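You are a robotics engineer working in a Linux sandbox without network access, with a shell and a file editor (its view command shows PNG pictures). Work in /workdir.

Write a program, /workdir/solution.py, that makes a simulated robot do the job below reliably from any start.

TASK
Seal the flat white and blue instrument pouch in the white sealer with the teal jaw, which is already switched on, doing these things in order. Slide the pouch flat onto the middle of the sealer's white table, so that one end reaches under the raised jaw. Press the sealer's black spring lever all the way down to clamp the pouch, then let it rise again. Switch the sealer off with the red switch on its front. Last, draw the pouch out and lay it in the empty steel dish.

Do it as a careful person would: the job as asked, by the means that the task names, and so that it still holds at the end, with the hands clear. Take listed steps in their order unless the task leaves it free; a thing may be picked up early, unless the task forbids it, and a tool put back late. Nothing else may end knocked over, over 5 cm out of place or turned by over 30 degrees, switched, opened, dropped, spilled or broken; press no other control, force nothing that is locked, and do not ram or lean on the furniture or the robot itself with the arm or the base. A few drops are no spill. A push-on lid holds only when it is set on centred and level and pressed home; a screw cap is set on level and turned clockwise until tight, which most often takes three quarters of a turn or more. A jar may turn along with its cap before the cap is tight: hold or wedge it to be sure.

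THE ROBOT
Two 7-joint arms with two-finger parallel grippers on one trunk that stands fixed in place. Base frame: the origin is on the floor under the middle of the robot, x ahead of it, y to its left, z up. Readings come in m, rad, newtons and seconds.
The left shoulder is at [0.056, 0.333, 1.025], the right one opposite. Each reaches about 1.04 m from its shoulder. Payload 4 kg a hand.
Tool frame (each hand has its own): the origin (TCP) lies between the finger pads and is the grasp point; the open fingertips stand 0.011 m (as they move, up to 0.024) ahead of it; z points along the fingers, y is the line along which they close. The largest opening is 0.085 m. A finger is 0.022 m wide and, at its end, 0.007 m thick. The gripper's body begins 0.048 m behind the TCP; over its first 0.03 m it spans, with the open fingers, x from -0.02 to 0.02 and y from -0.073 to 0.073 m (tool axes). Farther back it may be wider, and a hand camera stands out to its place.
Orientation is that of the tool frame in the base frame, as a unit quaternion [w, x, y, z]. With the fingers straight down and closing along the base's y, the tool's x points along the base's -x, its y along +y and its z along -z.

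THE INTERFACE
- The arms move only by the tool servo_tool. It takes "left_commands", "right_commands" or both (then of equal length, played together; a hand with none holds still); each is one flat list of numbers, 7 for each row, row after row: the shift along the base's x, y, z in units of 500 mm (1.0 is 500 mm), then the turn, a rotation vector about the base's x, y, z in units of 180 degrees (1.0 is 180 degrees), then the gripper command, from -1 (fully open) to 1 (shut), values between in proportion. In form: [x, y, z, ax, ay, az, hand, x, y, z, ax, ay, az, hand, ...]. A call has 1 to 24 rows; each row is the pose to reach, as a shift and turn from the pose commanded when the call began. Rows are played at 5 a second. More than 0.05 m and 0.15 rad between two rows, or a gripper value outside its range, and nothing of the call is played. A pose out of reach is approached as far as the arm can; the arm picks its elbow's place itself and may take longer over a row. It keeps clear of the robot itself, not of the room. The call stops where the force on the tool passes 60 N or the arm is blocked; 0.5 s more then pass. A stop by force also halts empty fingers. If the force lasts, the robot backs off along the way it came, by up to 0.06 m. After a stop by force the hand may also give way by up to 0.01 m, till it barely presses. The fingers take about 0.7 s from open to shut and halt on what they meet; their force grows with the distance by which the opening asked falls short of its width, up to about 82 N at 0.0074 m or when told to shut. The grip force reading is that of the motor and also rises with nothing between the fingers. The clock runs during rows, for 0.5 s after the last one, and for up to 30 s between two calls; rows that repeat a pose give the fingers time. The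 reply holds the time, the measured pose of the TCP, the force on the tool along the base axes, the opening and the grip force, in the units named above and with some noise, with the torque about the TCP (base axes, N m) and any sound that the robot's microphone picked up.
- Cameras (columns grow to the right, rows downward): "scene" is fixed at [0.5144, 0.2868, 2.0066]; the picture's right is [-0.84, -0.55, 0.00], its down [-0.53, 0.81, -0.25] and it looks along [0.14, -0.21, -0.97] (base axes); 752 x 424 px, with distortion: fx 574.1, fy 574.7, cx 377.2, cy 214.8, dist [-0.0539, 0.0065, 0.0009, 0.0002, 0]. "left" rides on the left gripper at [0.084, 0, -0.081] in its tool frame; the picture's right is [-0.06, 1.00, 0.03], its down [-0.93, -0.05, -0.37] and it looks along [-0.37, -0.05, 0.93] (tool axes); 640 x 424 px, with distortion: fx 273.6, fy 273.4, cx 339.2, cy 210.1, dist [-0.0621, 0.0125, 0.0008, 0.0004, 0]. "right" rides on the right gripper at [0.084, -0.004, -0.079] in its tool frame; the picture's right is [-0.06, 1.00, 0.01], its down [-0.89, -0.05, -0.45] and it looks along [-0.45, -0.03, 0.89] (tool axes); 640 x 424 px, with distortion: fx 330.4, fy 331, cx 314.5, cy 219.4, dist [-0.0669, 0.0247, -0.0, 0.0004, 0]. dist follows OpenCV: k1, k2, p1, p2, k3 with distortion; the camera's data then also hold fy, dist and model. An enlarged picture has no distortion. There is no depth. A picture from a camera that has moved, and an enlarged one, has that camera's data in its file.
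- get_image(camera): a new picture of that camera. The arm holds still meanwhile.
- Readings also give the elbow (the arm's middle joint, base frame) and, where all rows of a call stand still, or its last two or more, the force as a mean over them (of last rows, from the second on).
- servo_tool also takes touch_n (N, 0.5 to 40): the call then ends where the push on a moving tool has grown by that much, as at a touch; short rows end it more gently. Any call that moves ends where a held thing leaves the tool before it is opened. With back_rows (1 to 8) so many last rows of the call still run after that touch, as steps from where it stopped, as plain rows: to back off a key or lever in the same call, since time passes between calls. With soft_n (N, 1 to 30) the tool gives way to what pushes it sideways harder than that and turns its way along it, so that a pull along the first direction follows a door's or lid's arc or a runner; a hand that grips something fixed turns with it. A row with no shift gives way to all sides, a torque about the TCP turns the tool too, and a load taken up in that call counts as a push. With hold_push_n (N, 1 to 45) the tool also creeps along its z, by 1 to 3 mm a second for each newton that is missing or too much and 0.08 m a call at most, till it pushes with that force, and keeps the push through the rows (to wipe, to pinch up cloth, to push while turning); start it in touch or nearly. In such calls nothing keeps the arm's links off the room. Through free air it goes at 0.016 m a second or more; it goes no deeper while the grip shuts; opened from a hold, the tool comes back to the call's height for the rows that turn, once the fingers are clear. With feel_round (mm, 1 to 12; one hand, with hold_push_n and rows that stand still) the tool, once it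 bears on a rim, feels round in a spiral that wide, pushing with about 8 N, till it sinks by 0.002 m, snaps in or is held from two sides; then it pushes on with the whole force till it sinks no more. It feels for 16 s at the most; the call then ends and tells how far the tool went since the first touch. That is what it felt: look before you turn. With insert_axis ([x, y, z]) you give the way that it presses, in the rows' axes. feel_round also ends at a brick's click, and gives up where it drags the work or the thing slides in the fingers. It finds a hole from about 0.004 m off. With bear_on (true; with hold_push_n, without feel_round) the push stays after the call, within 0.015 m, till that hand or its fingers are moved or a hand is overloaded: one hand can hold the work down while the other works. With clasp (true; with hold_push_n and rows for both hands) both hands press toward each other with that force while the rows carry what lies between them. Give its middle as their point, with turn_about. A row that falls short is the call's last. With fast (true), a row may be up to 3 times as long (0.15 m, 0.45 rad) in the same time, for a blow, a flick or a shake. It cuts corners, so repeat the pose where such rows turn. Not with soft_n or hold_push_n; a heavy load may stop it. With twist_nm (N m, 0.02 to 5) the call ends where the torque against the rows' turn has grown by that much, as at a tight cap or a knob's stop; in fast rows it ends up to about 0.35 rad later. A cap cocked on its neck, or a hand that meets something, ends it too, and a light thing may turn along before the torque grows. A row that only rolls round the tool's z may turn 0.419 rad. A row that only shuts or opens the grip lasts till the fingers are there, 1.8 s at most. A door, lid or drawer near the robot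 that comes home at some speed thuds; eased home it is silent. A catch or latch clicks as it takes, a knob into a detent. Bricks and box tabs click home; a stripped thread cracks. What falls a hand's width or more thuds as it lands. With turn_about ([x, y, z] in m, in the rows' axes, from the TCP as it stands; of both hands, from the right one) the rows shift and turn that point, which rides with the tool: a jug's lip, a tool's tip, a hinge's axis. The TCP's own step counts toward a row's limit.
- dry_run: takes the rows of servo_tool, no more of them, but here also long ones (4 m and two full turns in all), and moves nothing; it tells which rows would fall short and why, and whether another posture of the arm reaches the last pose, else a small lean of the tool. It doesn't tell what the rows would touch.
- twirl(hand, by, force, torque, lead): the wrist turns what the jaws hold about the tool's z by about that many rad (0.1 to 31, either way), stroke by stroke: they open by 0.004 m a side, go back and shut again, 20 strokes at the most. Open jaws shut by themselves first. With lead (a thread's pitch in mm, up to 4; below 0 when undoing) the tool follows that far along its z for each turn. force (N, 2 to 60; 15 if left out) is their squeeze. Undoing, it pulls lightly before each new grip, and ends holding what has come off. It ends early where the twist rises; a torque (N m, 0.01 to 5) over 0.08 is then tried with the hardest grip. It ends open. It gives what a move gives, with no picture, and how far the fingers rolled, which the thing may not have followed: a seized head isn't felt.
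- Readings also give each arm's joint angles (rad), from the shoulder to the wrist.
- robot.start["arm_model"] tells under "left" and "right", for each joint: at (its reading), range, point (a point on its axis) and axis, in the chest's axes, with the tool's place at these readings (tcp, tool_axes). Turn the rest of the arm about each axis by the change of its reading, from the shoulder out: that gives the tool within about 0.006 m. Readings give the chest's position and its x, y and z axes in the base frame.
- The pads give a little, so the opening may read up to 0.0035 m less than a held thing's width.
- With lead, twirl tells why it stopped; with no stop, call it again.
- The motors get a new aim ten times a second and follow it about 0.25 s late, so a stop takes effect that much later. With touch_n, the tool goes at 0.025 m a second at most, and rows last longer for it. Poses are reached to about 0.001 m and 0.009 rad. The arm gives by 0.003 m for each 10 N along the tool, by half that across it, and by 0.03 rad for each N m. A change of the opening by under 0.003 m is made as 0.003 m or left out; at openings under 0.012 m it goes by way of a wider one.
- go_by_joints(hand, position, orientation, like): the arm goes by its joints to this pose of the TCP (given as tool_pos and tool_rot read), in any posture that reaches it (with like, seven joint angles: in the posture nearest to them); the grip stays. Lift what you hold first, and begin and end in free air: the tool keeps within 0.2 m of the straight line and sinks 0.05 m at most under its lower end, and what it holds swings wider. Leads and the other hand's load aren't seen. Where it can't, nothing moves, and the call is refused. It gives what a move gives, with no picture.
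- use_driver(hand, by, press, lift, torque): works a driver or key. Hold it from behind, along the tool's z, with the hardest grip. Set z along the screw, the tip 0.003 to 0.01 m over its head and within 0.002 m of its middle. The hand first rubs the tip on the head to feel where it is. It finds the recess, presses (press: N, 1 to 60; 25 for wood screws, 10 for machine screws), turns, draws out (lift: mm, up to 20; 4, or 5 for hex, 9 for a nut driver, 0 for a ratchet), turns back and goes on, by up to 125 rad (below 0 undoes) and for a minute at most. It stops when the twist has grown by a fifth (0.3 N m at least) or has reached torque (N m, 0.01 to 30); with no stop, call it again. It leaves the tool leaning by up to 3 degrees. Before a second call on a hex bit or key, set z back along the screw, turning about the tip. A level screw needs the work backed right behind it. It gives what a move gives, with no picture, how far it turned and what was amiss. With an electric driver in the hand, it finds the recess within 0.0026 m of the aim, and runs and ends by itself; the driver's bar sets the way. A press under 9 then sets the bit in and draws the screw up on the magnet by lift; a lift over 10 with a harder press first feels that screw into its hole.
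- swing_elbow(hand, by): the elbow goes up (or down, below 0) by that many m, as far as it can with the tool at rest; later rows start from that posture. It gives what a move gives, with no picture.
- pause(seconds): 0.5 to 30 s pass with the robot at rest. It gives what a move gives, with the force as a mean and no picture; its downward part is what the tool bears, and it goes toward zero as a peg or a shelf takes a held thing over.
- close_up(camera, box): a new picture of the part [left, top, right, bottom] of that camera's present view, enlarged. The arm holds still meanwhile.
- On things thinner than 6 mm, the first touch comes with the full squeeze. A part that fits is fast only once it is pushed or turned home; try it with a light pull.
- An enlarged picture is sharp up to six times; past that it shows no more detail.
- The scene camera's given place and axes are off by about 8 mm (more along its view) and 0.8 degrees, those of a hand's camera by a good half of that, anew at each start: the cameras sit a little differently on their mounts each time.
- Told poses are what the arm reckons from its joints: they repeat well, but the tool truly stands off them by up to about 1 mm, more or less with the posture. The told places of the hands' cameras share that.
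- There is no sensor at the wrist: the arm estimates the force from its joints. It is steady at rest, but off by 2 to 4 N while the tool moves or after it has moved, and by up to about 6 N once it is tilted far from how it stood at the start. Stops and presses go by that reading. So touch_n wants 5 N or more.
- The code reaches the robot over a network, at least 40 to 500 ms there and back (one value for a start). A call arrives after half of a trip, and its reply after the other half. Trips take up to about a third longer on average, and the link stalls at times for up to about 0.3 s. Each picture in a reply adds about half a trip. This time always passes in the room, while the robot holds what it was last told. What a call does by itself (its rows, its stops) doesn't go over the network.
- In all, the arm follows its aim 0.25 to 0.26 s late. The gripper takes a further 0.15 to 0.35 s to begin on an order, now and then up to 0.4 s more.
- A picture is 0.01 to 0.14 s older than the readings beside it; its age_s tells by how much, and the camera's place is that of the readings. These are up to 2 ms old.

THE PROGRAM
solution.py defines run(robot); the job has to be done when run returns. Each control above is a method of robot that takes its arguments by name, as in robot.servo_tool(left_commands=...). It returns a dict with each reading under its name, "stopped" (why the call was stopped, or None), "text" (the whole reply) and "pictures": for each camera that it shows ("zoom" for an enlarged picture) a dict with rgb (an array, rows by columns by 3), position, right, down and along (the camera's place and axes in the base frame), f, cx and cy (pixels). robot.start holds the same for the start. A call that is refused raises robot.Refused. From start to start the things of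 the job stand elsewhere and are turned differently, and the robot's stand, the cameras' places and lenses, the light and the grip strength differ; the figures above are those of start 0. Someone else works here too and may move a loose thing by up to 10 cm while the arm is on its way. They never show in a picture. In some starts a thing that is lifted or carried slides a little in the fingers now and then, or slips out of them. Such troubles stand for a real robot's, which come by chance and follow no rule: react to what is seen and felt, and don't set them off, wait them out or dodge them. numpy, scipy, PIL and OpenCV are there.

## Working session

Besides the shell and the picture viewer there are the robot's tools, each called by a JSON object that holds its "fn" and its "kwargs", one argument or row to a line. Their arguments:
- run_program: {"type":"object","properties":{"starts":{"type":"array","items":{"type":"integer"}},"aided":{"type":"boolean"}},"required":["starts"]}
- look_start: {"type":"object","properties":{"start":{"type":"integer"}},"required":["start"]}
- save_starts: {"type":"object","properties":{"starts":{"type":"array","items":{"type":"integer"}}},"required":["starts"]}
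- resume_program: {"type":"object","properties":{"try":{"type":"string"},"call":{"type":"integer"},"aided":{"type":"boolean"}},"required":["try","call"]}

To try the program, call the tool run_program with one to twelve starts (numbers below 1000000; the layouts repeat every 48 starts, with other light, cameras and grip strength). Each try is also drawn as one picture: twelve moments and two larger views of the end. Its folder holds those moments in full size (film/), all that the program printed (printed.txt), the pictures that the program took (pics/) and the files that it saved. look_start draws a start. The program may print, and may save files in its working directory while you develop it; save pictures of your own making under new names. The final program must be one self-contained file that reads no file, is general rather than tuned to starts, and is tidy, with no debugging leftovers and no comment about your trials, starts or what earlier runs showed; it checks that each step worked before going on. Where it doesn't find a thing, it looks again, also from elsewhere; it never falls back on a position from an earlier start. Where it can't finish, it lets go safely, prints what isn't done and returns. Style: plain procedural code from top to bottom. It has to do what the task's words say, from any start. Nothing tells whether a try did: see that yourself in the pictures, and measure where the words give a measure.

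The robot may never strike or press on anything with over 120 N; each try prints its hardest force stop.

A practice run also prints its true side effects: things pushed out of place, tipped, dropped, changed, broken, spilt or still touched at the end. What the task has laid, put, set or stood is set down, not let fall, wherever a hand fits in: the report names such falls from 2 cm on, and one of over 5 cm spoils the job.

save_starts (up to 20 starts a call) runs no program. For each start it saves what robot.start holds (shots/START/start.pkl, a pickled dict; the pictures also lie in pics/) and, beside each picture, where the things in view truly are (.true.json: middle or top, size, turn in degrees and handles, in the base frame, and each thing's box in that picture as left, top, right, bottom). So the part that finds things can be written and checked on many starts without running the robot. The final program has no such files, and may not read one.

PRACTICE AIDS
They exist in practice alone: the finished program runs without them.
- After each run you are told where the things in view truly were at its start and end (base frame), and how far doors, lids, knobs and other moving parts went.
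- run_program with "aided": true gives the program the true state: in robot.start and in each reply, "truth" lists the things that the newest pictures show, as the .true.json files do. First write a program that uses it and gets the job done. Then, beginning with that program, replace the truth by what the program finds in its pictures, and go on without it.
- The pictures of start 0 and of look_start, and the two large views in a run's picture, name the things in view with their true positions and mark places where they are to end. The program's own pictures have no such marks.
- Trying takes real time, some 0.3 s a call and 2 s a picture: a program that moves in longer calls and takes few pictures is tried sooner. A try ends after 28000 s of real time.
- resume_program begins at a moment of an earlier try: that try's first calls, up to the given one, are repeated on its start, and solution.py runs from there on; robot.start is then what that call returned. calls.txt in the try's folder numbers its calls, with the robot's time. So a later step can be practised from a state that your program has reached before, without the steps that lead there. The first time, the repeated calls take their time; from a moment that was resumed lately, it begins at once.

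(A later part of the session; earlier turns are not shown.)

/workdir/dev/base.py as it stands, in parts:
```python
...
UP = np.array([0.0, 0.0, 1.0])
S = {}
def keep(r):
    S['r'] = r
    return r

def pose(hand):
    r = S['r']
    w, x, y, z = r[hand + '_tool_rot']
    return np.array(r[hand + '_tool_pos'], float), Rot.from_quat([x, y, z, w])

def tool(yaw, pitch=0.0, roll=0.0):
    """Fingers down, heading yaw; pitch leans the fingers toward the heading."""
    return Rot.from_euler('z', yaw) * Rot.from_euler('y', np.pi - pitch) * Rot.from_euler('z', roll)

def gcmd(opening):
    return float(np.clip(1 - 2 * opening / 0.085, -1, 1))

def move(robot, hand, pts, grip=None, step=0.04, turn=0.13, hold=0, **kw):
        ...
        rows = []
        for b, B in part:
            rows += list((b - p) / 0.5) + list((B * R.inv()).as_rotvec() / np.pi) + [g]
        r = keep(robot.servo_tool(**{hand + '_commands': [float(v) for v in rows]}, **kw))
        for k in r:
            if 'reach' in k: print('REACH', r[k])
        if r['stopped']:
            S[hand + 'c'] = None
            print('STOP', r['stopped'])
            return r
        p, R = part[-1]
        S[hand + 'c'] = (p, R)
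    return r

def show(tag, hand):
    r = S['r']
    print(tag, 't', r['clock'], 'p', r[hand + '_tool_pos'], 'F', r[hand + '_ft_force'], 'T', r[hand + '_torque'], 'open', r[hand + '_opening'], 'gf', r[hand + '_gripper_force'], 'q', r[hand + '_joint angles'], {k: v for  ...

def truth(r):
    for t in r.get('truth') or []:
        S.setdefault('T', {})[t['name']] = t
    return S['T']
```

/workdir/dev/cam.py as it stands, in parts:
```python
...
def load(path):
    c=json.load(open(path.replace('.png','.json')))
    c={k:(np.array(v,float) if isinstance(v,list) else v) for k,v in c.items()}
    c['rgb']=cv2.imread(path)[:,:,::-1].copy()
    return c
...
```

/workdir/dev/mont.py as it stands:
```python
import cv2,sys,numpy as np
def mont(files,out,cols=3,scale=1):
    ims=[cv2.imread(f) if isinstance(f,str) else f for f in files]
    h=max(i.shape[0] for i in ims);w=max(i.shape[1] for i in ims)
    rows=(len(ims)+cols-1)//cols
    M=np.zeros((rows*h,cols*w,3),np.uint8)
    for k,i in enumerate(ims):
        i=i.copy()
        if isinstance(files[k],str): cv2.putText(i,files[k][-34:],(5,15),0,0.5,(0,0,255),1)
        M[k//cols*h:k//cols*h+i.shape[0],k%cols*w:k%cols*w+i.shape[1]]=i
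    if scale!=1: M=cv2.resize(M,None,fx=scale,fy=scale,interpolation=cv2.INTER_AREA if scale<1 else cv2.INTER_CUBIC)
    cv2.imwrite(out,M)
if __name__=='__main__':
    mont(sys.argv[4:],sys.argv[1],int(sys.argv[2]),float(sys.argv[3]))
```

{"fn": "run_program", "kwargs": {
  "starts": [0],
  "aided": true
}}

```text
start 0: the program ran to its end; ended at 118 s after 72 calls; force stops 0; side effects: sealer bar was not taken as far as it goes; picture: runs/004_start0/film.png
truly, at the start (base frame, m): instrument pouch middle [0.515, 0.252, 0.864], turned -170.0 degrees; sealer table top [0.842, 0.283, 0.909], turned -88.0 degrees; sealer lever middle [0.903, 0.285, 0.985], turned to -0.0 degrees (shut 0.0, open 28.0); pouch sealer power switch middle [0.736, 0.205, 0.888], turned to 12.0 degrees (shut -12.0, open 12.0); instrument dish middle [0.586, -0.22, 0.867], turned 100.0 degrees; autoclave start button middle [0.57, 0.562, 1.029], slid to -0.0 (shut 0.0, open 0.003); autoclave power switch middle [0.565, 0.612, 1.029], turned to -12.0 degrees (shut -12.0, open 12.0); autoclave vent valve middle [0.561, 0.586, 0.944], turned to 0.0 degrees (shut 0.0, open 90.0)
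truly, at the end (base frame, m): instrument pouch middle [0.515, 0.252, 0.864], turned -170.0 degrees; sealer table top [0.842, 0.283, 0.909], turned -88.0 degrees; sealer lever middle [0.903, 0.285, 0.985], turned to -0.0 degrees (shut 0.0, open 28.0); pouch sealer power switch middle [0.736, 0.205, 0.888], turned to 12.0 degrees (shut -12.0, open 12.0); instrument dish middle [0.586, -0.22, 0.867], turned 100.0 degrees; cleaning drawer middle [0.687, 0.337, 0.717], slid to 0.0 (shut 0.0, open 0.45); pouch sealer middle [0.867, 0.284, 0.909], turned -88.0 degrees; autoclave start button middle [0.57, 0.562, 1.029], slid to -0.0 (shut 0.0, open 0.003); autoclave vent valve middle [0.561, 0.586, 0.944], turned to 0.0 degrees (shut 0.0, open 90.0); autoclave power switch middle [0.565, 0.612, 1.029], turned to -12.0 degrees (shut -12.0, open 12.0)
truly, parts that move: sealer lever turns from 0 (shut) to 28 (open) degrees: -0 at the start, -0 to -0 on the way, -0 at the end; pouch sealer power switch turns from -12 (shut) to 12 (open) degrees: 12 at the start, 12 to 12 on the way, 12 at the end; autoclave start button slides from 0 (shut) to 3 (open) mm: -0 at the start, -0 to -0 on the way, -0 at the end; autoclave power switch turns from -12 (shut) to 12 (open) degrees: -12 at the start, -12 to -12 on the way, -12 at the end; autoclave vent valve turns from 0 (shut) to 90 (open) degrees: 0 at the start, 0 to 0 on the way, 0 at the end; cleaning drawer slides from 0 (shut) to 450 (open) mm: 0 at the start, 0 to 0 on the way, 0 at the end; glove drawer slides from 0 (shut) to 450 (open) mm: 0 at the start, 0 to 0 on the way, 0 at the end
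-0.154, 1.293, 0.122, 1.089, 1.204] {} stopped in row 17 (left hand): the force on the tool changed by as much as was asked; the commanded pose now lies on the row's line, as far along as the tool got
o75 rest t 100.7 p [0.6242, 0.271, 0.8741] F [-0.4, 1.3, 0.1] T [-0.09, -0.08, -0.03] open 0.0751 gf 0.3 q [0.021, 0.768, -0.154, 1.293, 0.122, 1.091, 1.204] {} None
o75 up t 101.7 p [0.623, 0.2709, 0.9037] F [0.2, -0.3, 0.2] T [-0.03, 0.05, -0.03] open 0.0751 gf 0.0 q [0.019, 0.731, -0.159, 1.26, 0.119, 1.159, 1.208] {} None
o55 free t 104.5 p [0.6237, 0.271, 0.899] F [0.0, 0.5, -0.1] T [-0.05, 0.01, -0.07] open 0.0553 gf 0.0 q [0.021, 0.744, -0.159, 1.253, 0.119, 1.161, 1.208] {} None
STOP stopped in row 14 (left hand): the force on the tool changed by as much as was asked; the commanded pose now lies on the row's line, as far along as the tool got
o55 touch t 108.1 p [0.6237, 0.2708, 0.8793] F [-0.7, 1.1, 0.3] T [-0.15, -0.04, -0.03] open 0.0553 gf 0.0 q [0.019, 0.761, -0.159, 1.288, 0.124, 1.103, 1.203] {} stopped in row 14 (left hand): the force on the tool changed by as much as was asked; the commanded pose now lies on the row's line, as far along as the tool got
o55 rest t 109.3 p [0.6237, 0.2708, 0.8793] F [-0.6, 1.1, -0.3] T [-0.16, -0.05, -0.03] open 0.0553 gf 0.0 q [0.019, 0.761, -0.159, 1.288, 0.124, 1.105, 1.203] {} None
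o55 up t 110.2 p [0.6232, 0.2714, 0.9039] F [-0.2, -0.1, 0.3] T [0.05, -0.07, -0.15] open 0.0553 gf 0.0 q [0.014, 0.733, -0.166, 1.257, 0.12, 1.161, 1.216] {} None
o35 free t 113.0 p [0.6232, 0.2711, 0.8991] F [1.0, 0.7, 0.2] T [-0.08, 0.17, -0.05] open 0.0352 gf 0.1 q [0.014, 0.738, -0.166, 1.264, 0.119, 1.148, 1.21] {} None
STOP stopped in row 12 (left hand): the force on the tool changed by as much as was asked; the commanded pose now lies on the row's line, as far along as the tool got
o35 touch t 116.0 p [0.6235, 0.271, 0.8826] F [-0.3, 0.6, -0.3] T [-0.09, -0.01, -0.11] open 0.0352 gf 0.0 q [0.017, 0.756, -0.162, 1.286, 0.126, 1.108, 1.206] {} stopped in row 12 (left hand): the force on the tool changed by as much as was asked; the commanded pose now lies on the row's line, as far along as the tool got
o35 rest t 117.2 p [0.6236, 0.271, 0.8827] F [-0.3, 0.6, -0.6] T [-0.08, 0.01, -0.12] open 0.0352 gf 0.1 q [0.017, 0.756, -0.162, 1.286, 0.127, 1.11, 1.206] {} None
o35 up t 118.1 p [0.6233, 0.2711, 0.9033] F [1.8, 0.0, -0.4] T [0.01, 0.26, -0.14] open 0.0352 gf 0.0 q [0.016, 0.735, -0.166, 1.257, 0.124, 1.161, 1.21] {} None
```

```bash
cd /workdir; grep -E "^j |refused|touch t|rest t" runs/004_start0/printed.txt | cut -c1-125; grep -A22 -m1 '^clock' runs/004_start0/printed.txt | cut -c1-200 | grep -v right_
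```

```text
j t 6.7 p [0.5152, 0.2522, 0.979] F [0.3, 0.9, 0.1] T [-0.03, 0.12, 0.1] open 0.0 gf 65.6 q [0.091, 0.424, -0.11, 1.543, 0.04
counter touch t 12.8 p [0.5932, 0.2662, 0.8833] F [-0.1, 1.1, 1.8] T [-0.09, 0.03, 0.01] open 0.0 gf 65.1 q [0.059, 0.689, -0
counter rest t 14.0 p [0.5934, 0.2661, 0.8833] F [0.1, 0.9, 1.2] T [-0.09, 0.02, 0.02] open 0.0 gf 65.2 q [0.059, 0.689, -0.0
margin touch t 20.8 p [0.5507, 0.2586, 0.8845] F [-0.1, 0.5, 1.4] T [-0.09, -0.04, -0.06] open 0.0 gf 71.5 q [0.077, 0.602, -
margin rest t 22.0 p [0.5507, 0.2586, 0.8845] F [-0.1, 0.5, 1.0] T [-0.09, -0.05, -0.06] open 0.0 gf 71.5 q [0.077, 0.602, -0
v26 touch t 28.4 p [0.5409, 0.2562, 0.8843] F [0.4, 1.9, 0.6] T [-0.13, 0.16, -0.06] open 0.0 gf 71.6 q [0.079, 0.586, -0.112
v26 rest t 29.6 p [0.5411, 0.2561, 0.8844] F [0.6, 1.8, 0.3] T [-0.14, 0.14, -0.04] open 0.0 gf 71.8 q [0.079, 0.586, -0.112,
v20 touch t 35.6 p [0.5347, 0.255, 0.8889] F [-0.7, 0.4, 1.3] T [0.05, -0.04, -0.01] open 0.0 gf 65.7 q [0.079, 0.569, -0.117
v20 rest t 36.8 p [0.5347, 0.2549, 0.8891] F [-0.6, 0.3, 0.3] T [0.05, -0.04, -0.01] open 0.0 gf 65.2 q [0.079, 0.567, -0.117
v14 touch t 42.5 p [0.5294, 0.2544, 0.8906] F [-0.6, 0.7, 1.4] T [-0.06, -0.1, -0.05] open 0.0 gf 65.6 q [0.079, 0.557, -0.12
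v14 rest t 43.7 p [0.5294, 0.2544, 0.8907] F [-0.7, 0.7, 1.5] T [-0.08, -0.11, -0.03] open 0.0 gf 65.3 q [0.079, 0.557, -0.12
mid touch t 49.5 p [0.5153, 0.2517, 0.892] F [-0.1, 0.1, 2.2] T [0.04, 0.13, -0.03] open 0.0 gf 71.7 q [0.082, 0.529, -0.127,
mid rest t 50.7 p [0.5153, 0.2517, 0.892] F [-0.3, 0.1, 2.0] T [0.03, 0.12, -0.03] open 0.0 gf 71.8 q [0.082, 0.529, -0.127, 
u60 touch t 56.9 p [0.5046, 0.3115, 0.8893] F [-0.2, 0.8, 1.6] T [-0.01, 0.08, -0.04] open 0.0 gf 65.3 q [-0.052, 0.506, -0.1
u60 rest t 58.1 p [0.5047, 0.3115, 0.8894] F [-0.1, 0.8, 1.3] T [0.0, 0.06, -0.03] open 0.0 gf 65.2 q [-0.052, 0.504, -0.131,
u85 touch t 64.7 p [0.501, 0.336, 0.8845] F [-0.6, 1.3, 1.2] T [-0.25, -0.16, -0.05] open 0.0 gf 71.8 q [-0.105, 0.499, -0.12
u85 rest t 65.9 p [0.501, 0.336, 0.8846] F [-0.6, 1.3, 1.0] T [-0.26, -0.17, -0.04] open 0.0 gf 72.1 q [-0.106, 0.499, -0.129
u-70 touch t 72.9 p [0.527, 0.183, 0.8867] F [-0.2, 0.1, 1.5] T [-0.05, 0.0, -0.04] open 0.0 gf 71.2 q [0.202, 0.592, -0.155,
u-70 rest t 74.0 p [0.5272, 0.183, 0.8869] F [-0.1, 0.1, 0.8] T [-0.05, 0.01, -0.04] open 0.0 gf 65.3 q [0.202, 0.59, -0.155,
u-90 touch t 80.6 p [0.5309, 0.1632, 0.8845] F [0.3, -0.6, 1.6] T [0.14, 0.13, 0.01] open 0.0 gf 71.6 q [0.237, 0.614, -0.159
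u-90 rest t 81.8 p [0.5309, 0.1632, 0.8846] F [0.3, -0.4, 1.2] T [0.12, 0.15, 0.01] open 0.0 gf 71.7 q [0.237, 0.614, -0.159,
open touch t 90.6 p [0.624, 0.2711, 0.8705] F [0.6, 0.0, 1.7] T [0.06, 0.23, 0.02] open 0.0852 gf 0.3 q [0.019, 0.77, -0.152,
open rest t 91.8 p [0.6242, 0.271, 0.8706] F [0.6, 0.1, 1.4] T [0.06, 0.21, 0.03] open 0.0852 gf 0.3 q [0.019, 0.77, -0.152, 
o75 touch t 99.5 p [0.6241, 0.271, 0.8741] F [-0.3, 1.2, 0.0] T [-0.08, -0.07, -0.04] open 0.0751 gf 0.6 q [0.021, 0.768, -0.
o75 rest t 100.7 p [0.6242, 0.271, 0.8741] F [-0.4, 1.3, 0.1] T [-0.09, -0.08, -0.03] open 0.0751 gf 0.3 q [0.021, 0.768, -0.
o55 touch t 108.1 p [0.6237, 0.2708, 0.8793] F [-0.7, 1.1, 0.3] T [-0.15, -0.04, -0.03] open 0.0553 gf 0.0 q [0.019, 0.761, -
o55 rest t 109.3 p [0.6237, 0.2708, 0.8793] F [-0.6, 1.1, -0.3] T [-0.16, -0.05, -0.03] open 0.0553 gf 0.0 q [0.019, 0.761, -
o35 touch t 116.0 p [0.6235, 0.271, 0.8826] F [-0.3, 0.6, -0.3] T [-0.09, -0.01, -0.11] open 0.0352 gf 0.0 q [0.017, 0.756, -
o35 rest t 117.2 p [0.6236, 0.271, 0.8827] F [-0.3, 0.6, -0.6] T [-0.08, 0.01, -0.12] open 0.0352 gf 0.1 q [0.017, 0.756, -0.
clock: 12.8
left_tool_pos: [0.5932, 0.2662, 0.8833]
left_tool_rot: [0.002, 0.765, -0.644, 0.0]
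left_ft_force: [-0.1, 1.1, 1.8]
left_torque: [-0.09, 0.03, 0.01]
left_opening: 0.0
left_gripper_force: 65.1
left_joint angles: [0.059, 0.689, -0.096, 1.408, 0.068, 1.049, 1.232]
left_elbow: [0.327, 0.319, 1.35]
left joints allow a turn about the tool's z of: [2.443, -5.061]
chest position: [0.0001, 0.0001, 1.0248]
chest axes: [[1.0, 0.0, 0.0], [0.0, 1.0, 0.0], [0.0, 0.0, 1.0]]
stopped in row 11 (left hand): the force on the tool changed by as much as was asked; the commanded pose now lies on the row's line, as far along as the tool got
margin free t 17.9 p [0.5505, 0.2583, 0.8985] F [-0.4, 1.6, 0.8] T [-0.17, -0.06, -0.05] open 0.0 gf 65.4 q [0.079, 0.583, -0.106, 1.559, 0.073, 1.002, 1.194] {} None
STOP stopped in row 11 (left hand): the force on the tool changed by as much as was asked; the commanded pose now lies on the row's line, as far along as the tool got
```

```bash
cd /workdir; cat dev/base.py > solution.py; cat >> solution.py <<'E'

def pt(robot, tag):
    T = truth(robot.get_image(camera='scene'))
    p = T['instrument pouch']
    print(tag, 'POUCH', p['centre'], p['yaw'], p['tilt'])

def run(robot):
    keep(robot.start)
    T = truth(robot.start)
    P = np.array(T['instrument pouch']['centre']); P[2] = T['instrument pouch']['foot_top_z'][0]
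    yaw = np.radians(100)
    u = np.array([np.cos(yaw), np.sin(yaw), 0]); v = np.cross(UP, u)
    R = tool(yaw)
    h = 'left'
    move(robot, h, [(P + 0.15 * UP, tool(0)), (P + 0.05 * UP, R)], grip=gcmd(0.052)); show('a', h)
    move(robot, h, [(P + 0.03 * UP, R)], hold=2); show('a', h)
    robot.get_image(camera='left')
    move(robot, h, [(P + 0.002 * UP, R)], step=0.002, touch_n=6); show('touch', h)
    p, R = pose(h)
    r = move(robot, h, [(p, R)], hold=4, hold_push_n=6); show('push', h)
    print([ (k, r[k]) for k in r if k not in robot.start])
    r = move(robot, h, [(p + [0.05, -0.15, 0], tool(0))], step=0.012, turn=0.09, hold_push_n=6); show('drag', h)
    pt(robot, 'drag')
    robot.get_image(camera='left')
    p, R = pose(h)
    r = move(robot, h, [(p + [-0.04, -0.05, 0], tool(0))], step=0.012, turn=0.09, hold_push_n=6); show('drag', h)
    pt(robot, 'drag')
    p, R = pose(h)
    move(robot, h, [(p + 0.1 * UP, R)]); show('up', h)
    robot.get_image(camera='left')
    move(robot, h, [(np.array([0.6, 0.2, 1.1]), tool(-0.3, np.pi / 2))], grip=1); show('flat', h)
    robot.close_up(camera='scene', box=[280, 220, 560, 424])
    robot.get_image(camera='right')
    move(robot, h, [(np.array([0.6, 0.2, 1.1]), tool(-0.3, np.pi / 2))], grip=0, hold=4); show('flat', h)
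    robot.close_up(camera='scene', box=[280, 220, 560, 424])
    move(robot, h, [(np.array([0.6, 0.2, 1.1]), tool(-0.3, np.pi / 2))], grip=-1, hold=4); show('flat', h)
    robot.close_up(camera='scene', box=[280, 220, 560, 424])
    move(robot, h, [(np.array([0.6, 0.2, 1.1]), tool(-0.3, np.pi / 2, -np.pi / 2))], grip=1, hold=4); show('flat', h)
    robot.close_up(camera='scene', box=[280, 220, 560, 424])
E
```

```text
(no output)
```

{"fn": "run_program", "kwargs": {
  "starts": [0],
  "aided": true
}}

```text
start 0: the program ran to its end; ended at 33 s after 21 calls; force stops 0; side effects: sealer bar was not taken as far as it goes; picture: runs/005_start0/film.png
truly, at the start (base frame, m): instrument pouch middle [0.515, 0.252, 0.864], turned -170.0 degrees; sealer table top [0.842, 0.283, 0.909], turned -88.0 degrees; sealer lever middle [0.903, 0.285, 0.985], turned to -0.0 degrees (shut 0.0, open 28.0); pouch sealer power switch middle [0.736, 0.205, 0.888], turned to 12.0 degrees (shut -12.0, open 12.0); instrument dish middle [0.586, -0.22, 0.867], turned 100.0 degrees; autoclave start button middle [0.57, 0.562, 1.029], slid to -0.0 (shut 0.0, open 0.003); autoclave power switch middle [0.565, 0.612, 1.029], turned to -12.0 degrees (shut -12.0, open 12.0); autoclave vent valve middle [0.561, 0.586, 0.944], turned to 0.0 degrees (shut 0.0, open 90.0)
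truly, at the end (base frame, m): instrument pouch middle [0.556, 0.07, 0.864], turned 124.0 degrees; sealer table top [0.842, 0.283, 0.909], turned -88.0 degrees; sealer lever middle [0.903, 0.285, 0.985], turned to -0.0 degrees (shut 0.0, open 28.0); pouch sealer power switch middle [0.736, 0.205, 0.888], turned to 12.0 degrees (shut -12.0, open 12.0); instrument dish middle [0.586, -0.22, 0.867], turned 100.0 degrees; pouch sealer middle [0.867, 0.284, 0.909], turned -88.0 degrees; cleaning drawer middle [0.687, 0.337, 0.717], slid to 0.0 (shut 0.0, open 0.45); ultrasonic bath lid middle [0.885, -0.128, 0.995], turned to -0.0 degrees (shut 0.0, open 100.0)
truly, parts that move: sealer lever turns from 0 (shut) to 28 (open) degrees: -0 at the start, -0 to -0 on the way, -0 at the end; pouch sealer power switch turns from -12 (shut) to 12 (open) degrees: 12 at the start, 12 to 12 on the way, 12 at the end; autoclave start button slides from 0 (shut) to 3 (open) mm: -0 at the start, -0 to -0 on the way, -0 at the end; autoclave power switch turns from -12 (shut) to 12 (open) degrees: -12 at the start, -12 to -12 on the way, -12 at the end; autoclave vent valve turns from 0 (shut) to 90 (open) degrees: 0 at the start, 0 to 0 on the way, 0 at the end; cleaning drawer slides from 0 (shut) to 450 (open) mm: 0 at the start, 0 to 0 on the way, 0 at the end; glove drawer slides from 0 (shut) to 450 (open) mm: 0 at the start, 0 to 0 on the way, 0 at the end; ultrasonic bath start button slides from 0 (shut) to 3 (open) mm: -0 at the start, -0 to -0 on the way, -0 at the end
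a t 4.6 p [0.5154, 0.2518, 0.909] F [0.2, -0.6, 1.4] T [0.07, 0.02, -0.08] open 0.0524 gf 0.1 q [-0.305, 0.627, -0.752, 1.641, 0.473, 1.068, 0.81] {} None
a t 5.9 p [0.5145, 0.2515, 0.8892] F [0.6, 1.3, -0.3] T [-0.18, 0.16, -0.04] open 0.0524 gf 0.1 q [-0.295, 0.651, -0.735, 1.672, 0.496, 1.018, 0.792] {} None
STOP stopped in row 7 (left hand): the force on the tool changed by as much as was asked; the commanded pose now lies on the row's line, as far along as the tool got
touch t 8.3 p [0.5148, 0.252, 0.8814] F [0.8, 1.5, 1.2] T [-0.16, 0.16, 0.04] open 0.0524 gf 0.3 q [-0.286, 0.658, -0.723, 1.688, 0.51, 0.991, 0.78] {} stopped in row 7 (left hand): the force on the tool changed by as much as was asked; the commanded pose now lies on the row's line, as far along as the tool got
push t 10.1 p [0.5148, 0.252, 0.8812] F [-0.2, 1.9, 6.0] T [-0.16, 0.26, 0.03] open 0.0524 gf 1.6 q [-0.286, 0.658, -0.721, 1.688, 0.51, 0.991, 0.78] {} None
[('left_mean force', [-0.04, 1.79, 5.09]), ('right_mean force', [0.0, -0.49, -0.05]), ("left joints allow a turn about the tool's z of", [2.793, -5.236])]
drag t 14.7 p [0.5655, 0.1032, 0.8811] F [-1.6, 3.3, 7.2] T [0.24, 0.03, 0.05] open 0.0529 gf 3.1 q [-0.058, 0.963, -1.035, 1.319, 0.822, 1.306, 2.149] {} None
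drag POUCH [0.593, 0.121, 0.864] 127.0 2
drag t 17.2 p [0.5266, 0.0535, 0.8811] F [3.1, 3.5, 5.0] T [-0.14, 0.16, -0.15] open 0.0524 gf 0.6 q [0.037, 0.935, -1.03, 1.379, 0.812, 1.271, 2.03] {} None
drag POUCH [0.556, 0.07, 0.864] 124.0 0
up t 19.0 p [0.5247, 0.0526, 0.9784] F [1.1, 0.0, 0.7] T [0.02, 0.22, -0.1] open 0.0524 gf 0.1 q [0.045, 0.831, -1.08, 1.216, 0.71, 1.475, 2.119] {} None
flat t 23.5 p [0.6, 0.1997, 1.0999] F [1.9, -0.4, 0.3] T [0.1, -0.54, -0.18] open 0.0 gf 58.8 q [-0.656, 0.84, -1.222, 2.454, 3.054, 1.328, 0.794] {} None
flat t 25.8 p [0.6001, 0.1996, 1.0994] F [2.2, -0.5, -0.3] T [0.08, -0.74, -0.17] open 0.0423 gf 0.1 q [-0.654, 0.857, -1.229, 2.456, 3.058, 1.342, 0.819] {} None
flat t 27.8 p [0.6002, 0.1999, 1.0997] F [1.7, -0.2, -0.7] T [0.09, -0.7, -0.13] open 0.0852 gf 0.1 q [-0.656, 0.857, -1.229, 2.456, 3.056, 1.34, 0.817] {} None
flat t 32.2 p [0.6001, 0.2009, 1.0999] F [1.7, 0.0, 0.0] T [0.08, -0.47, -0.13] open 0.0 gf 65.4 q [-0.672, 1.403, -1.738, 2.457, 2.911, 1.499, -0.023] {} None
```

```bash
cd /workdir; d=runs/005_start0/pics; python3 dev/mont.py view/a.png 3 0.9 $(ls $d/*.png | grep -v 000_ | grep -v scene)
```

```text
(no output)
```

View /workdir/view/a.png

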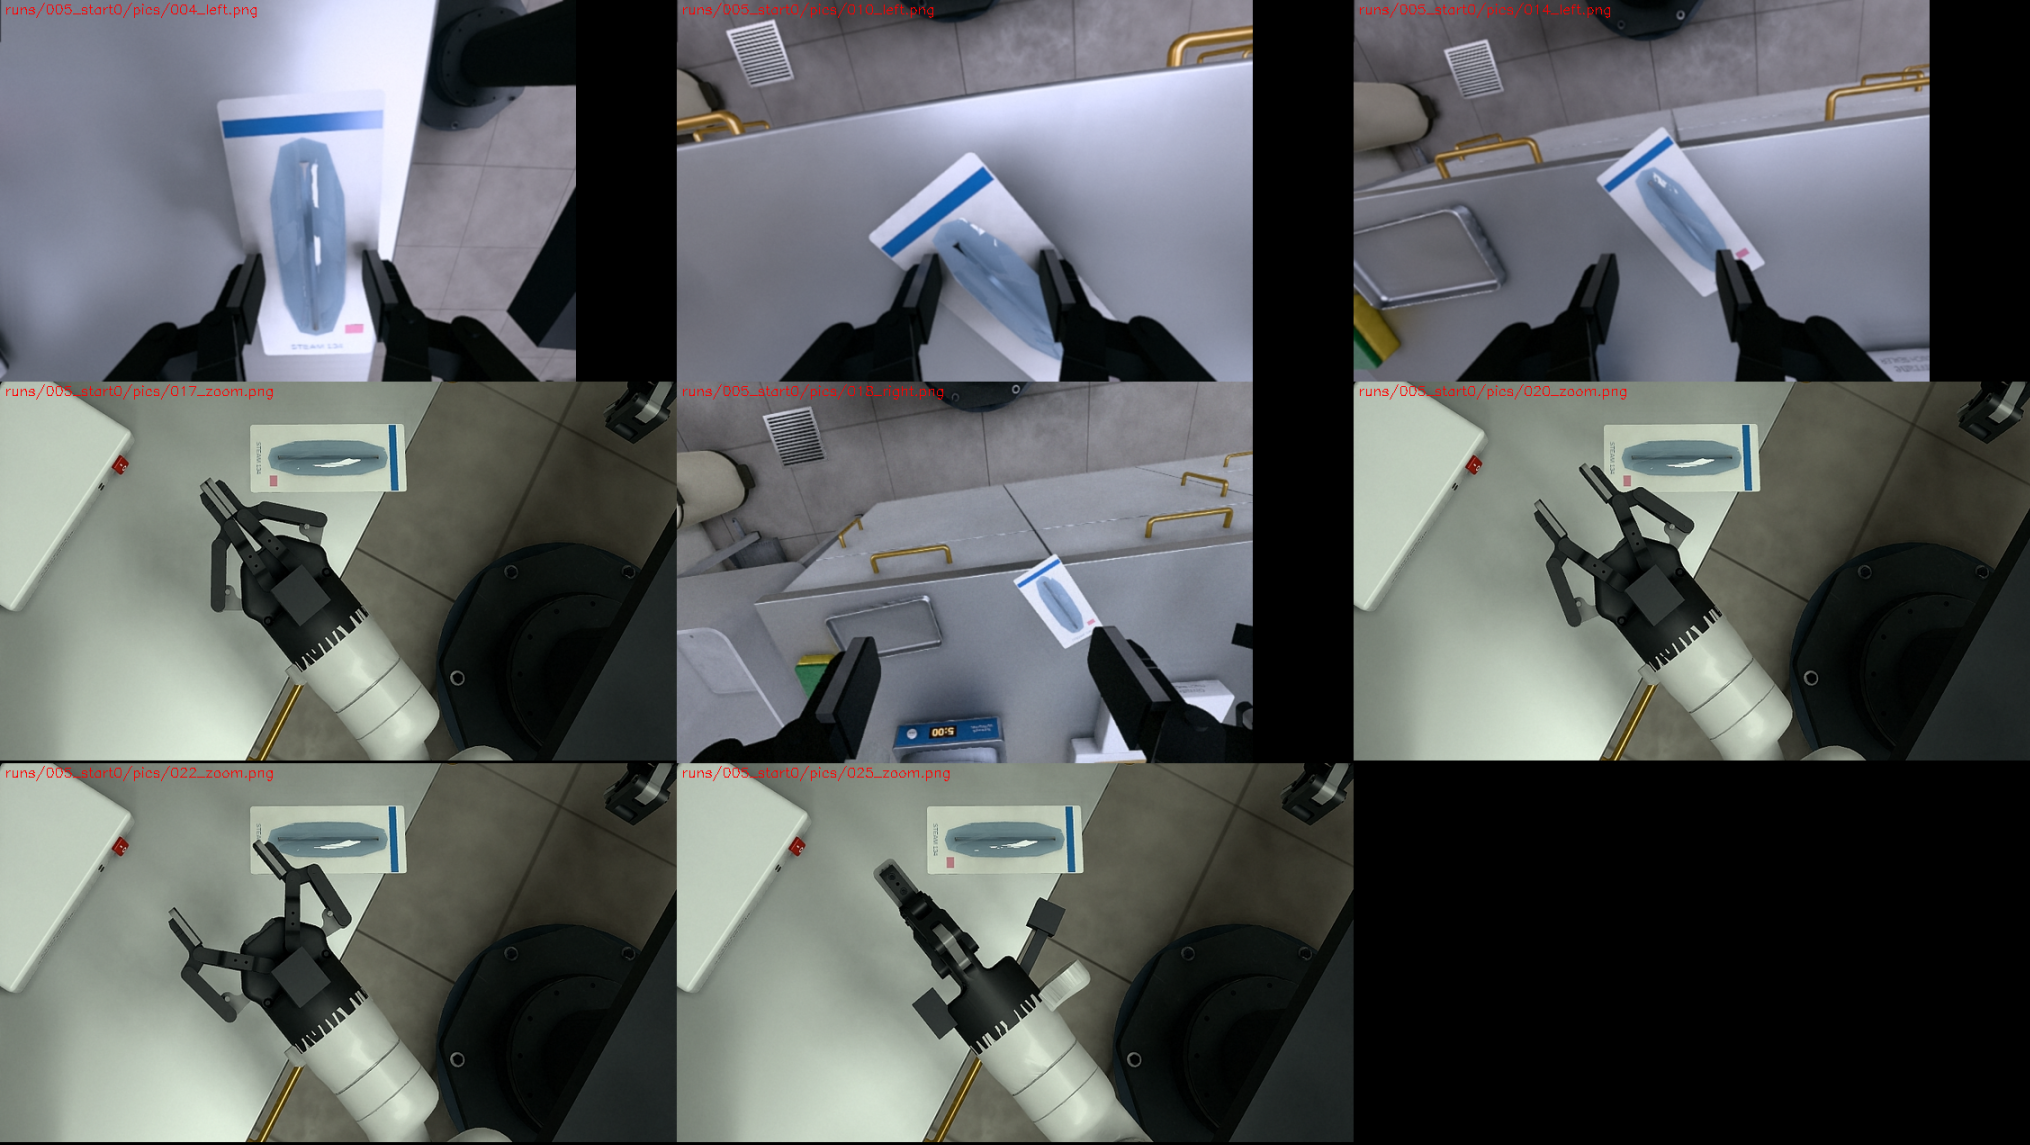

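```bash
cd /workdir; cat > dev/kin.py <<'E'

def frame(heading, dip, roll=0.0):
    """Fingers along heading, dip below level; roll 0 has the camera on top."""
    return Rot.from_euler('ZYZ', [heading, np.pi / 2 + dip, np.pi + roll])

def way(a):
    return np.array([np.cos(a), np.sin(a), 0.0])

def forward(model, q):
    n = len(q)
    R = np.tile(np.eye(3), (n, 1, 1)); t = np.tile(model['chest'], (n, 1))
    points, axes = [], []
    for j in range(7):
        a, p = model['axis'][j], model['point'][j]
        points.append(R @ p + t); axes.append(R @ a)
        R = R @ Rot.from_rotvec(np.outer(q[:, j] - model['at'][j], a)).as_matrix()
        t = points[-1] - R @ p
    return R @ model['tcp'] + t, R @ model['tool_axes'].T, np.stack(points, 1), np.stack(axes, 1)

def solve(model, q, p, R, steps):
    for i in range(steps + 1):
        tcp, M, points, axes = forward(model, q)
        err = np.hstack([p - tcp, 0.3 * (R * Rot.from_matrix(M).inv()).as_rotvec()])
        if i == steps:
            return q, np.linalg.norm(err, axis=1), points
        J = np.concatenate([np.cross(axes, tcp[:, None] - points), 0.3 * axes], 2)
        dq = (J @ np.linalg.solve(J.transpose(0, 2, 1) @ J + 1e-4 * np.eye(6), err[..., None]))[..., 0]
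        q = q + dq / np.maximum(1, np.abs(dq).max(1, keepdims=True) / 0.5)

def dense(path, step=0.04, turn=0.13):
    out = []
    for (a, A), (b, B) in zip(path, path[1:]):
        rv = (B * A.inv()).as_rotvec()
        n = max(1, int(np.ceil(max(np.linalg.norm(b - a) / step, np.linalg.norm(rv) / turn))))
        out += [(a + (b - a) * i / n, Rot.from_rotvec(rv * i / n) * A) for i in range(1, n + 1)]
    return out

def arm(start, hand):
    m = {k: np.array(v, float) for k, v in start['arm_model'][hand].items()}
    m['axis'] /= np.linalg.norm(m['axis'], axis=1, keepdims=True)
    m['chest'] = np.array(start['chest position'])
    return m

def postures(model, path, now=None):
    lo, hi = model['range'].T
    q = np.random.default_rng(0).uniform(lo, hi, (150, 7)) * [0.5, 0.5, 0.5, 1, 1, 1, 1]
    q[:, 1] = np.abs(q[:, 1])
    q, err, points = solve(model, q, *path[0], 30)
    q = first = (q + np.pi) % (2 * np.pi) - np.pi
    score = np.full(len(q), 0.6)
    low = np.full(len(q), 9.0)
    for p, R in path[:1] + dense(path):
        new, err, points = solve(model, q, p, R, 3)
        room = np.minimum(new - lo, hi - new).min(1)
        rise = points[:, 3, 2] - points[:, 1, 2]
        score = np.minimum.reduce([score, room, 4 * (rise - 0.05), 0.9 - 1.5 * np.abs(new - q).max(1), 1 - err / 0.002])
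        low = np.minimum(low, rise)
        q = new
    merit = score + low - (0 if now is None else 0.03 * np.abs(first - now).sum(1))
    order = [i for i in np.argsort(-merit) if score[i] > 0.03]
    return [(score[i], first[i], q[i]) for i in order]

def goj(robot, hand, path):
    opts = postures(arm(robot.start, hand), path, np.array(S['r'][hand + '_joint angles']))
    print('options', len(opts))
    for sc, q, qe in opts[:6]:
        try:
            r = keep(robot.go_by_joints(hand=hand, position=path[0][0].tolist(), orientation=np.roll(path[0][1].as_quat(), 1).tolist(), like=q.tolist()))
            print('goj', round(sc, 2), q.round(2), qe.round(2)); show('goj', hand)
            return True
        except robot.Refused as e:
            print('refused', q.round(2), e)
    return False
E
python3 - <<'E'
s=open('/workdir/dev/base.py').read()
s=s.replace("print('STOP', r['stopped'])","pass").replace("if 'sound' in k}, r['stopped'])","if 'sound' in k or 'hear' in k}, (r['stopped'] or '')[:70])")
open('/workdir/dev/base.py','w').write(s)
E
cat dev/base.py dev/kin.py > solution.py; cat >> solution.py <<'E'

def pt(robot, tag):
    T = truth(robot.get_image(camera='left'))
    p = T['instrument pouch']
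    q, R = pose('left')
    x = R.apply([1, 0, 0]); hd = np.arctan2(x[1], x[0])
    d = np.array(p['centre']) - q
    print(tag, 'REL mm', round(d @ way(hd) * 1000), round(d @ way(hd + np.pi / 2) * 1000), 'deg', round((p['yaw'] - np.degrees(hd)) % 180 - 90), 'tilt', p['tilt'], 'F', S['r']['left_ft_force'], 'z', round(q[2] - p['foot_top_z'][0], 4), S['r']['left_opening'])
    P = np.array(p['centre']); P[2] = p['foot_top_z'][0]
    return P, np.radians((p['yaw'] + 90 + 135) % 180 - 135)

def run(robot):
    keep(robot.start)
    T = truth(robot.start)
    h = 'left'
    tb = np.array(T['sealer table']['top'])
    P, yaw = pt(robot, 'start')
    D = np.pi / 2
    C = np.array([tb[0] - 0.24, 0.2, P[2]])
    goj(robot, h, [(np.array([0.45, 0.25, 1.1]), frame(yaw, D)), (P + 0.03 * UP, frame(yaw, D)), (C + 0.03 * UP, frame(0, D))])
    for w, F, goal, gy in [(0.030, 8, C, yaw + (1.2 if yaw < -0.6 else -1.2)), (0.040, 8, C + [0, -0.05, 0], yaw), (0.022, 8, C, yaw + (1.2 if yaw < -0.6 else -1.2)), (0.034, 8, C, 0)]:
        move(robot, h, [(P + 0.05 * UP, frame(yaw, D))], grip=gcmd(w), hold=1)
        move(robot, h, [(P + 0.036 * UP, frame(yaw, D))])
        move(robot, h, [(P + 0.01 * UP, frame(yaw, D))], step=0.003, touch_n=6)
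        pt(robot, 'touch %.3f' % w)
        p, R = pose(h)
        move(robot, h, [(p, R), (p, R), (np.r_[goal[:2], p[2]], frame(gy, D))], step=0.015, turn=0.09, hold_push_n=F)
        P, yaw = pt(robot, '   drag')
        p, R = pose(h)
        if w != 0.034:
            move(robot, h, [(p + 0.03 * UP, R)])
    for s in (-1, 1):
        p, R = pose(h)
        move(robot, h, [(p, R), (p, R), (p + s * 0.05 * way(0), R)], step=0.008, hold_push_n=25)
        P, yaw = pt(robot, 'long')
    p, R = pose(h)
    move(robot, h, [(p + 0.03 * UP, R), (p + [0, 0.09, 0.03], R), (p + [0, 0.09, 0.005], R)])
    move(robot, h, [(p + [0, 0.09, -0.02], R)], step=0.003, touch_n=6)
    for s in (-1, 1):
        p, R = pose(h)
        move(robot, h, [(p, R), (p, R), (p + s * 0.03 * way(0), R)], step=0.005, hold_push_n=15)
        print('bare', S['r']['left_ft_force'])
    p, R = pose(h)
    move(robot, h, [(p + 0.05 * UP, R)])
E
python3 - <<'E'
import pickle,numpy as np
from scipy.spatial.transform import Rotation as Rot
L=[]
for s in range(36):
    st=pickle.load(open(f'/workdir/shots/{s}/start.pkl','rb'))
    for h in ('left','right'):
        c=st['pictures'][h]; R=Rot.from_quat(np.roll(st[h+'_tool_rot'],-1)).inv()
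        L.append(np.r_[R.apply(c['position']-st[h+'_tool_pos']),R.apply(c['along']),R.apply(c['right']),c['f'],c['cx'],c['cy'],c['rgb'].shape[:2]])
L=np.array(L); np.set_printoptions(precision=3,suppress=True,linewidth=200)
for k in (0,1): print(L[k::2].min(0)); print(L[k::2].max(0))
E
```

```text
[  0.074  -0.007  -0.083  -0.5    -0.064   0.865  -0.109   0.994  -0.077 261.5   301.7   201.3   424.    640.   ]
[  0.086   0.006  -0.076  -0.351   0.065   0.936   0.065   1.      0.082 367.1   339.2   224.7   424.    640.   ]
[  0.074  -0.006  -0.084  -0.501  -0.069   0.865  -0.114   0.993  -0.088 258.9   300.8   199.3   424.    640.   ]
[  0.086   0.006  -0.077  -0.355   0.066   0.934   0.073   1.      0.099 354.7   336.5   221.8   424.    640.   ]
```

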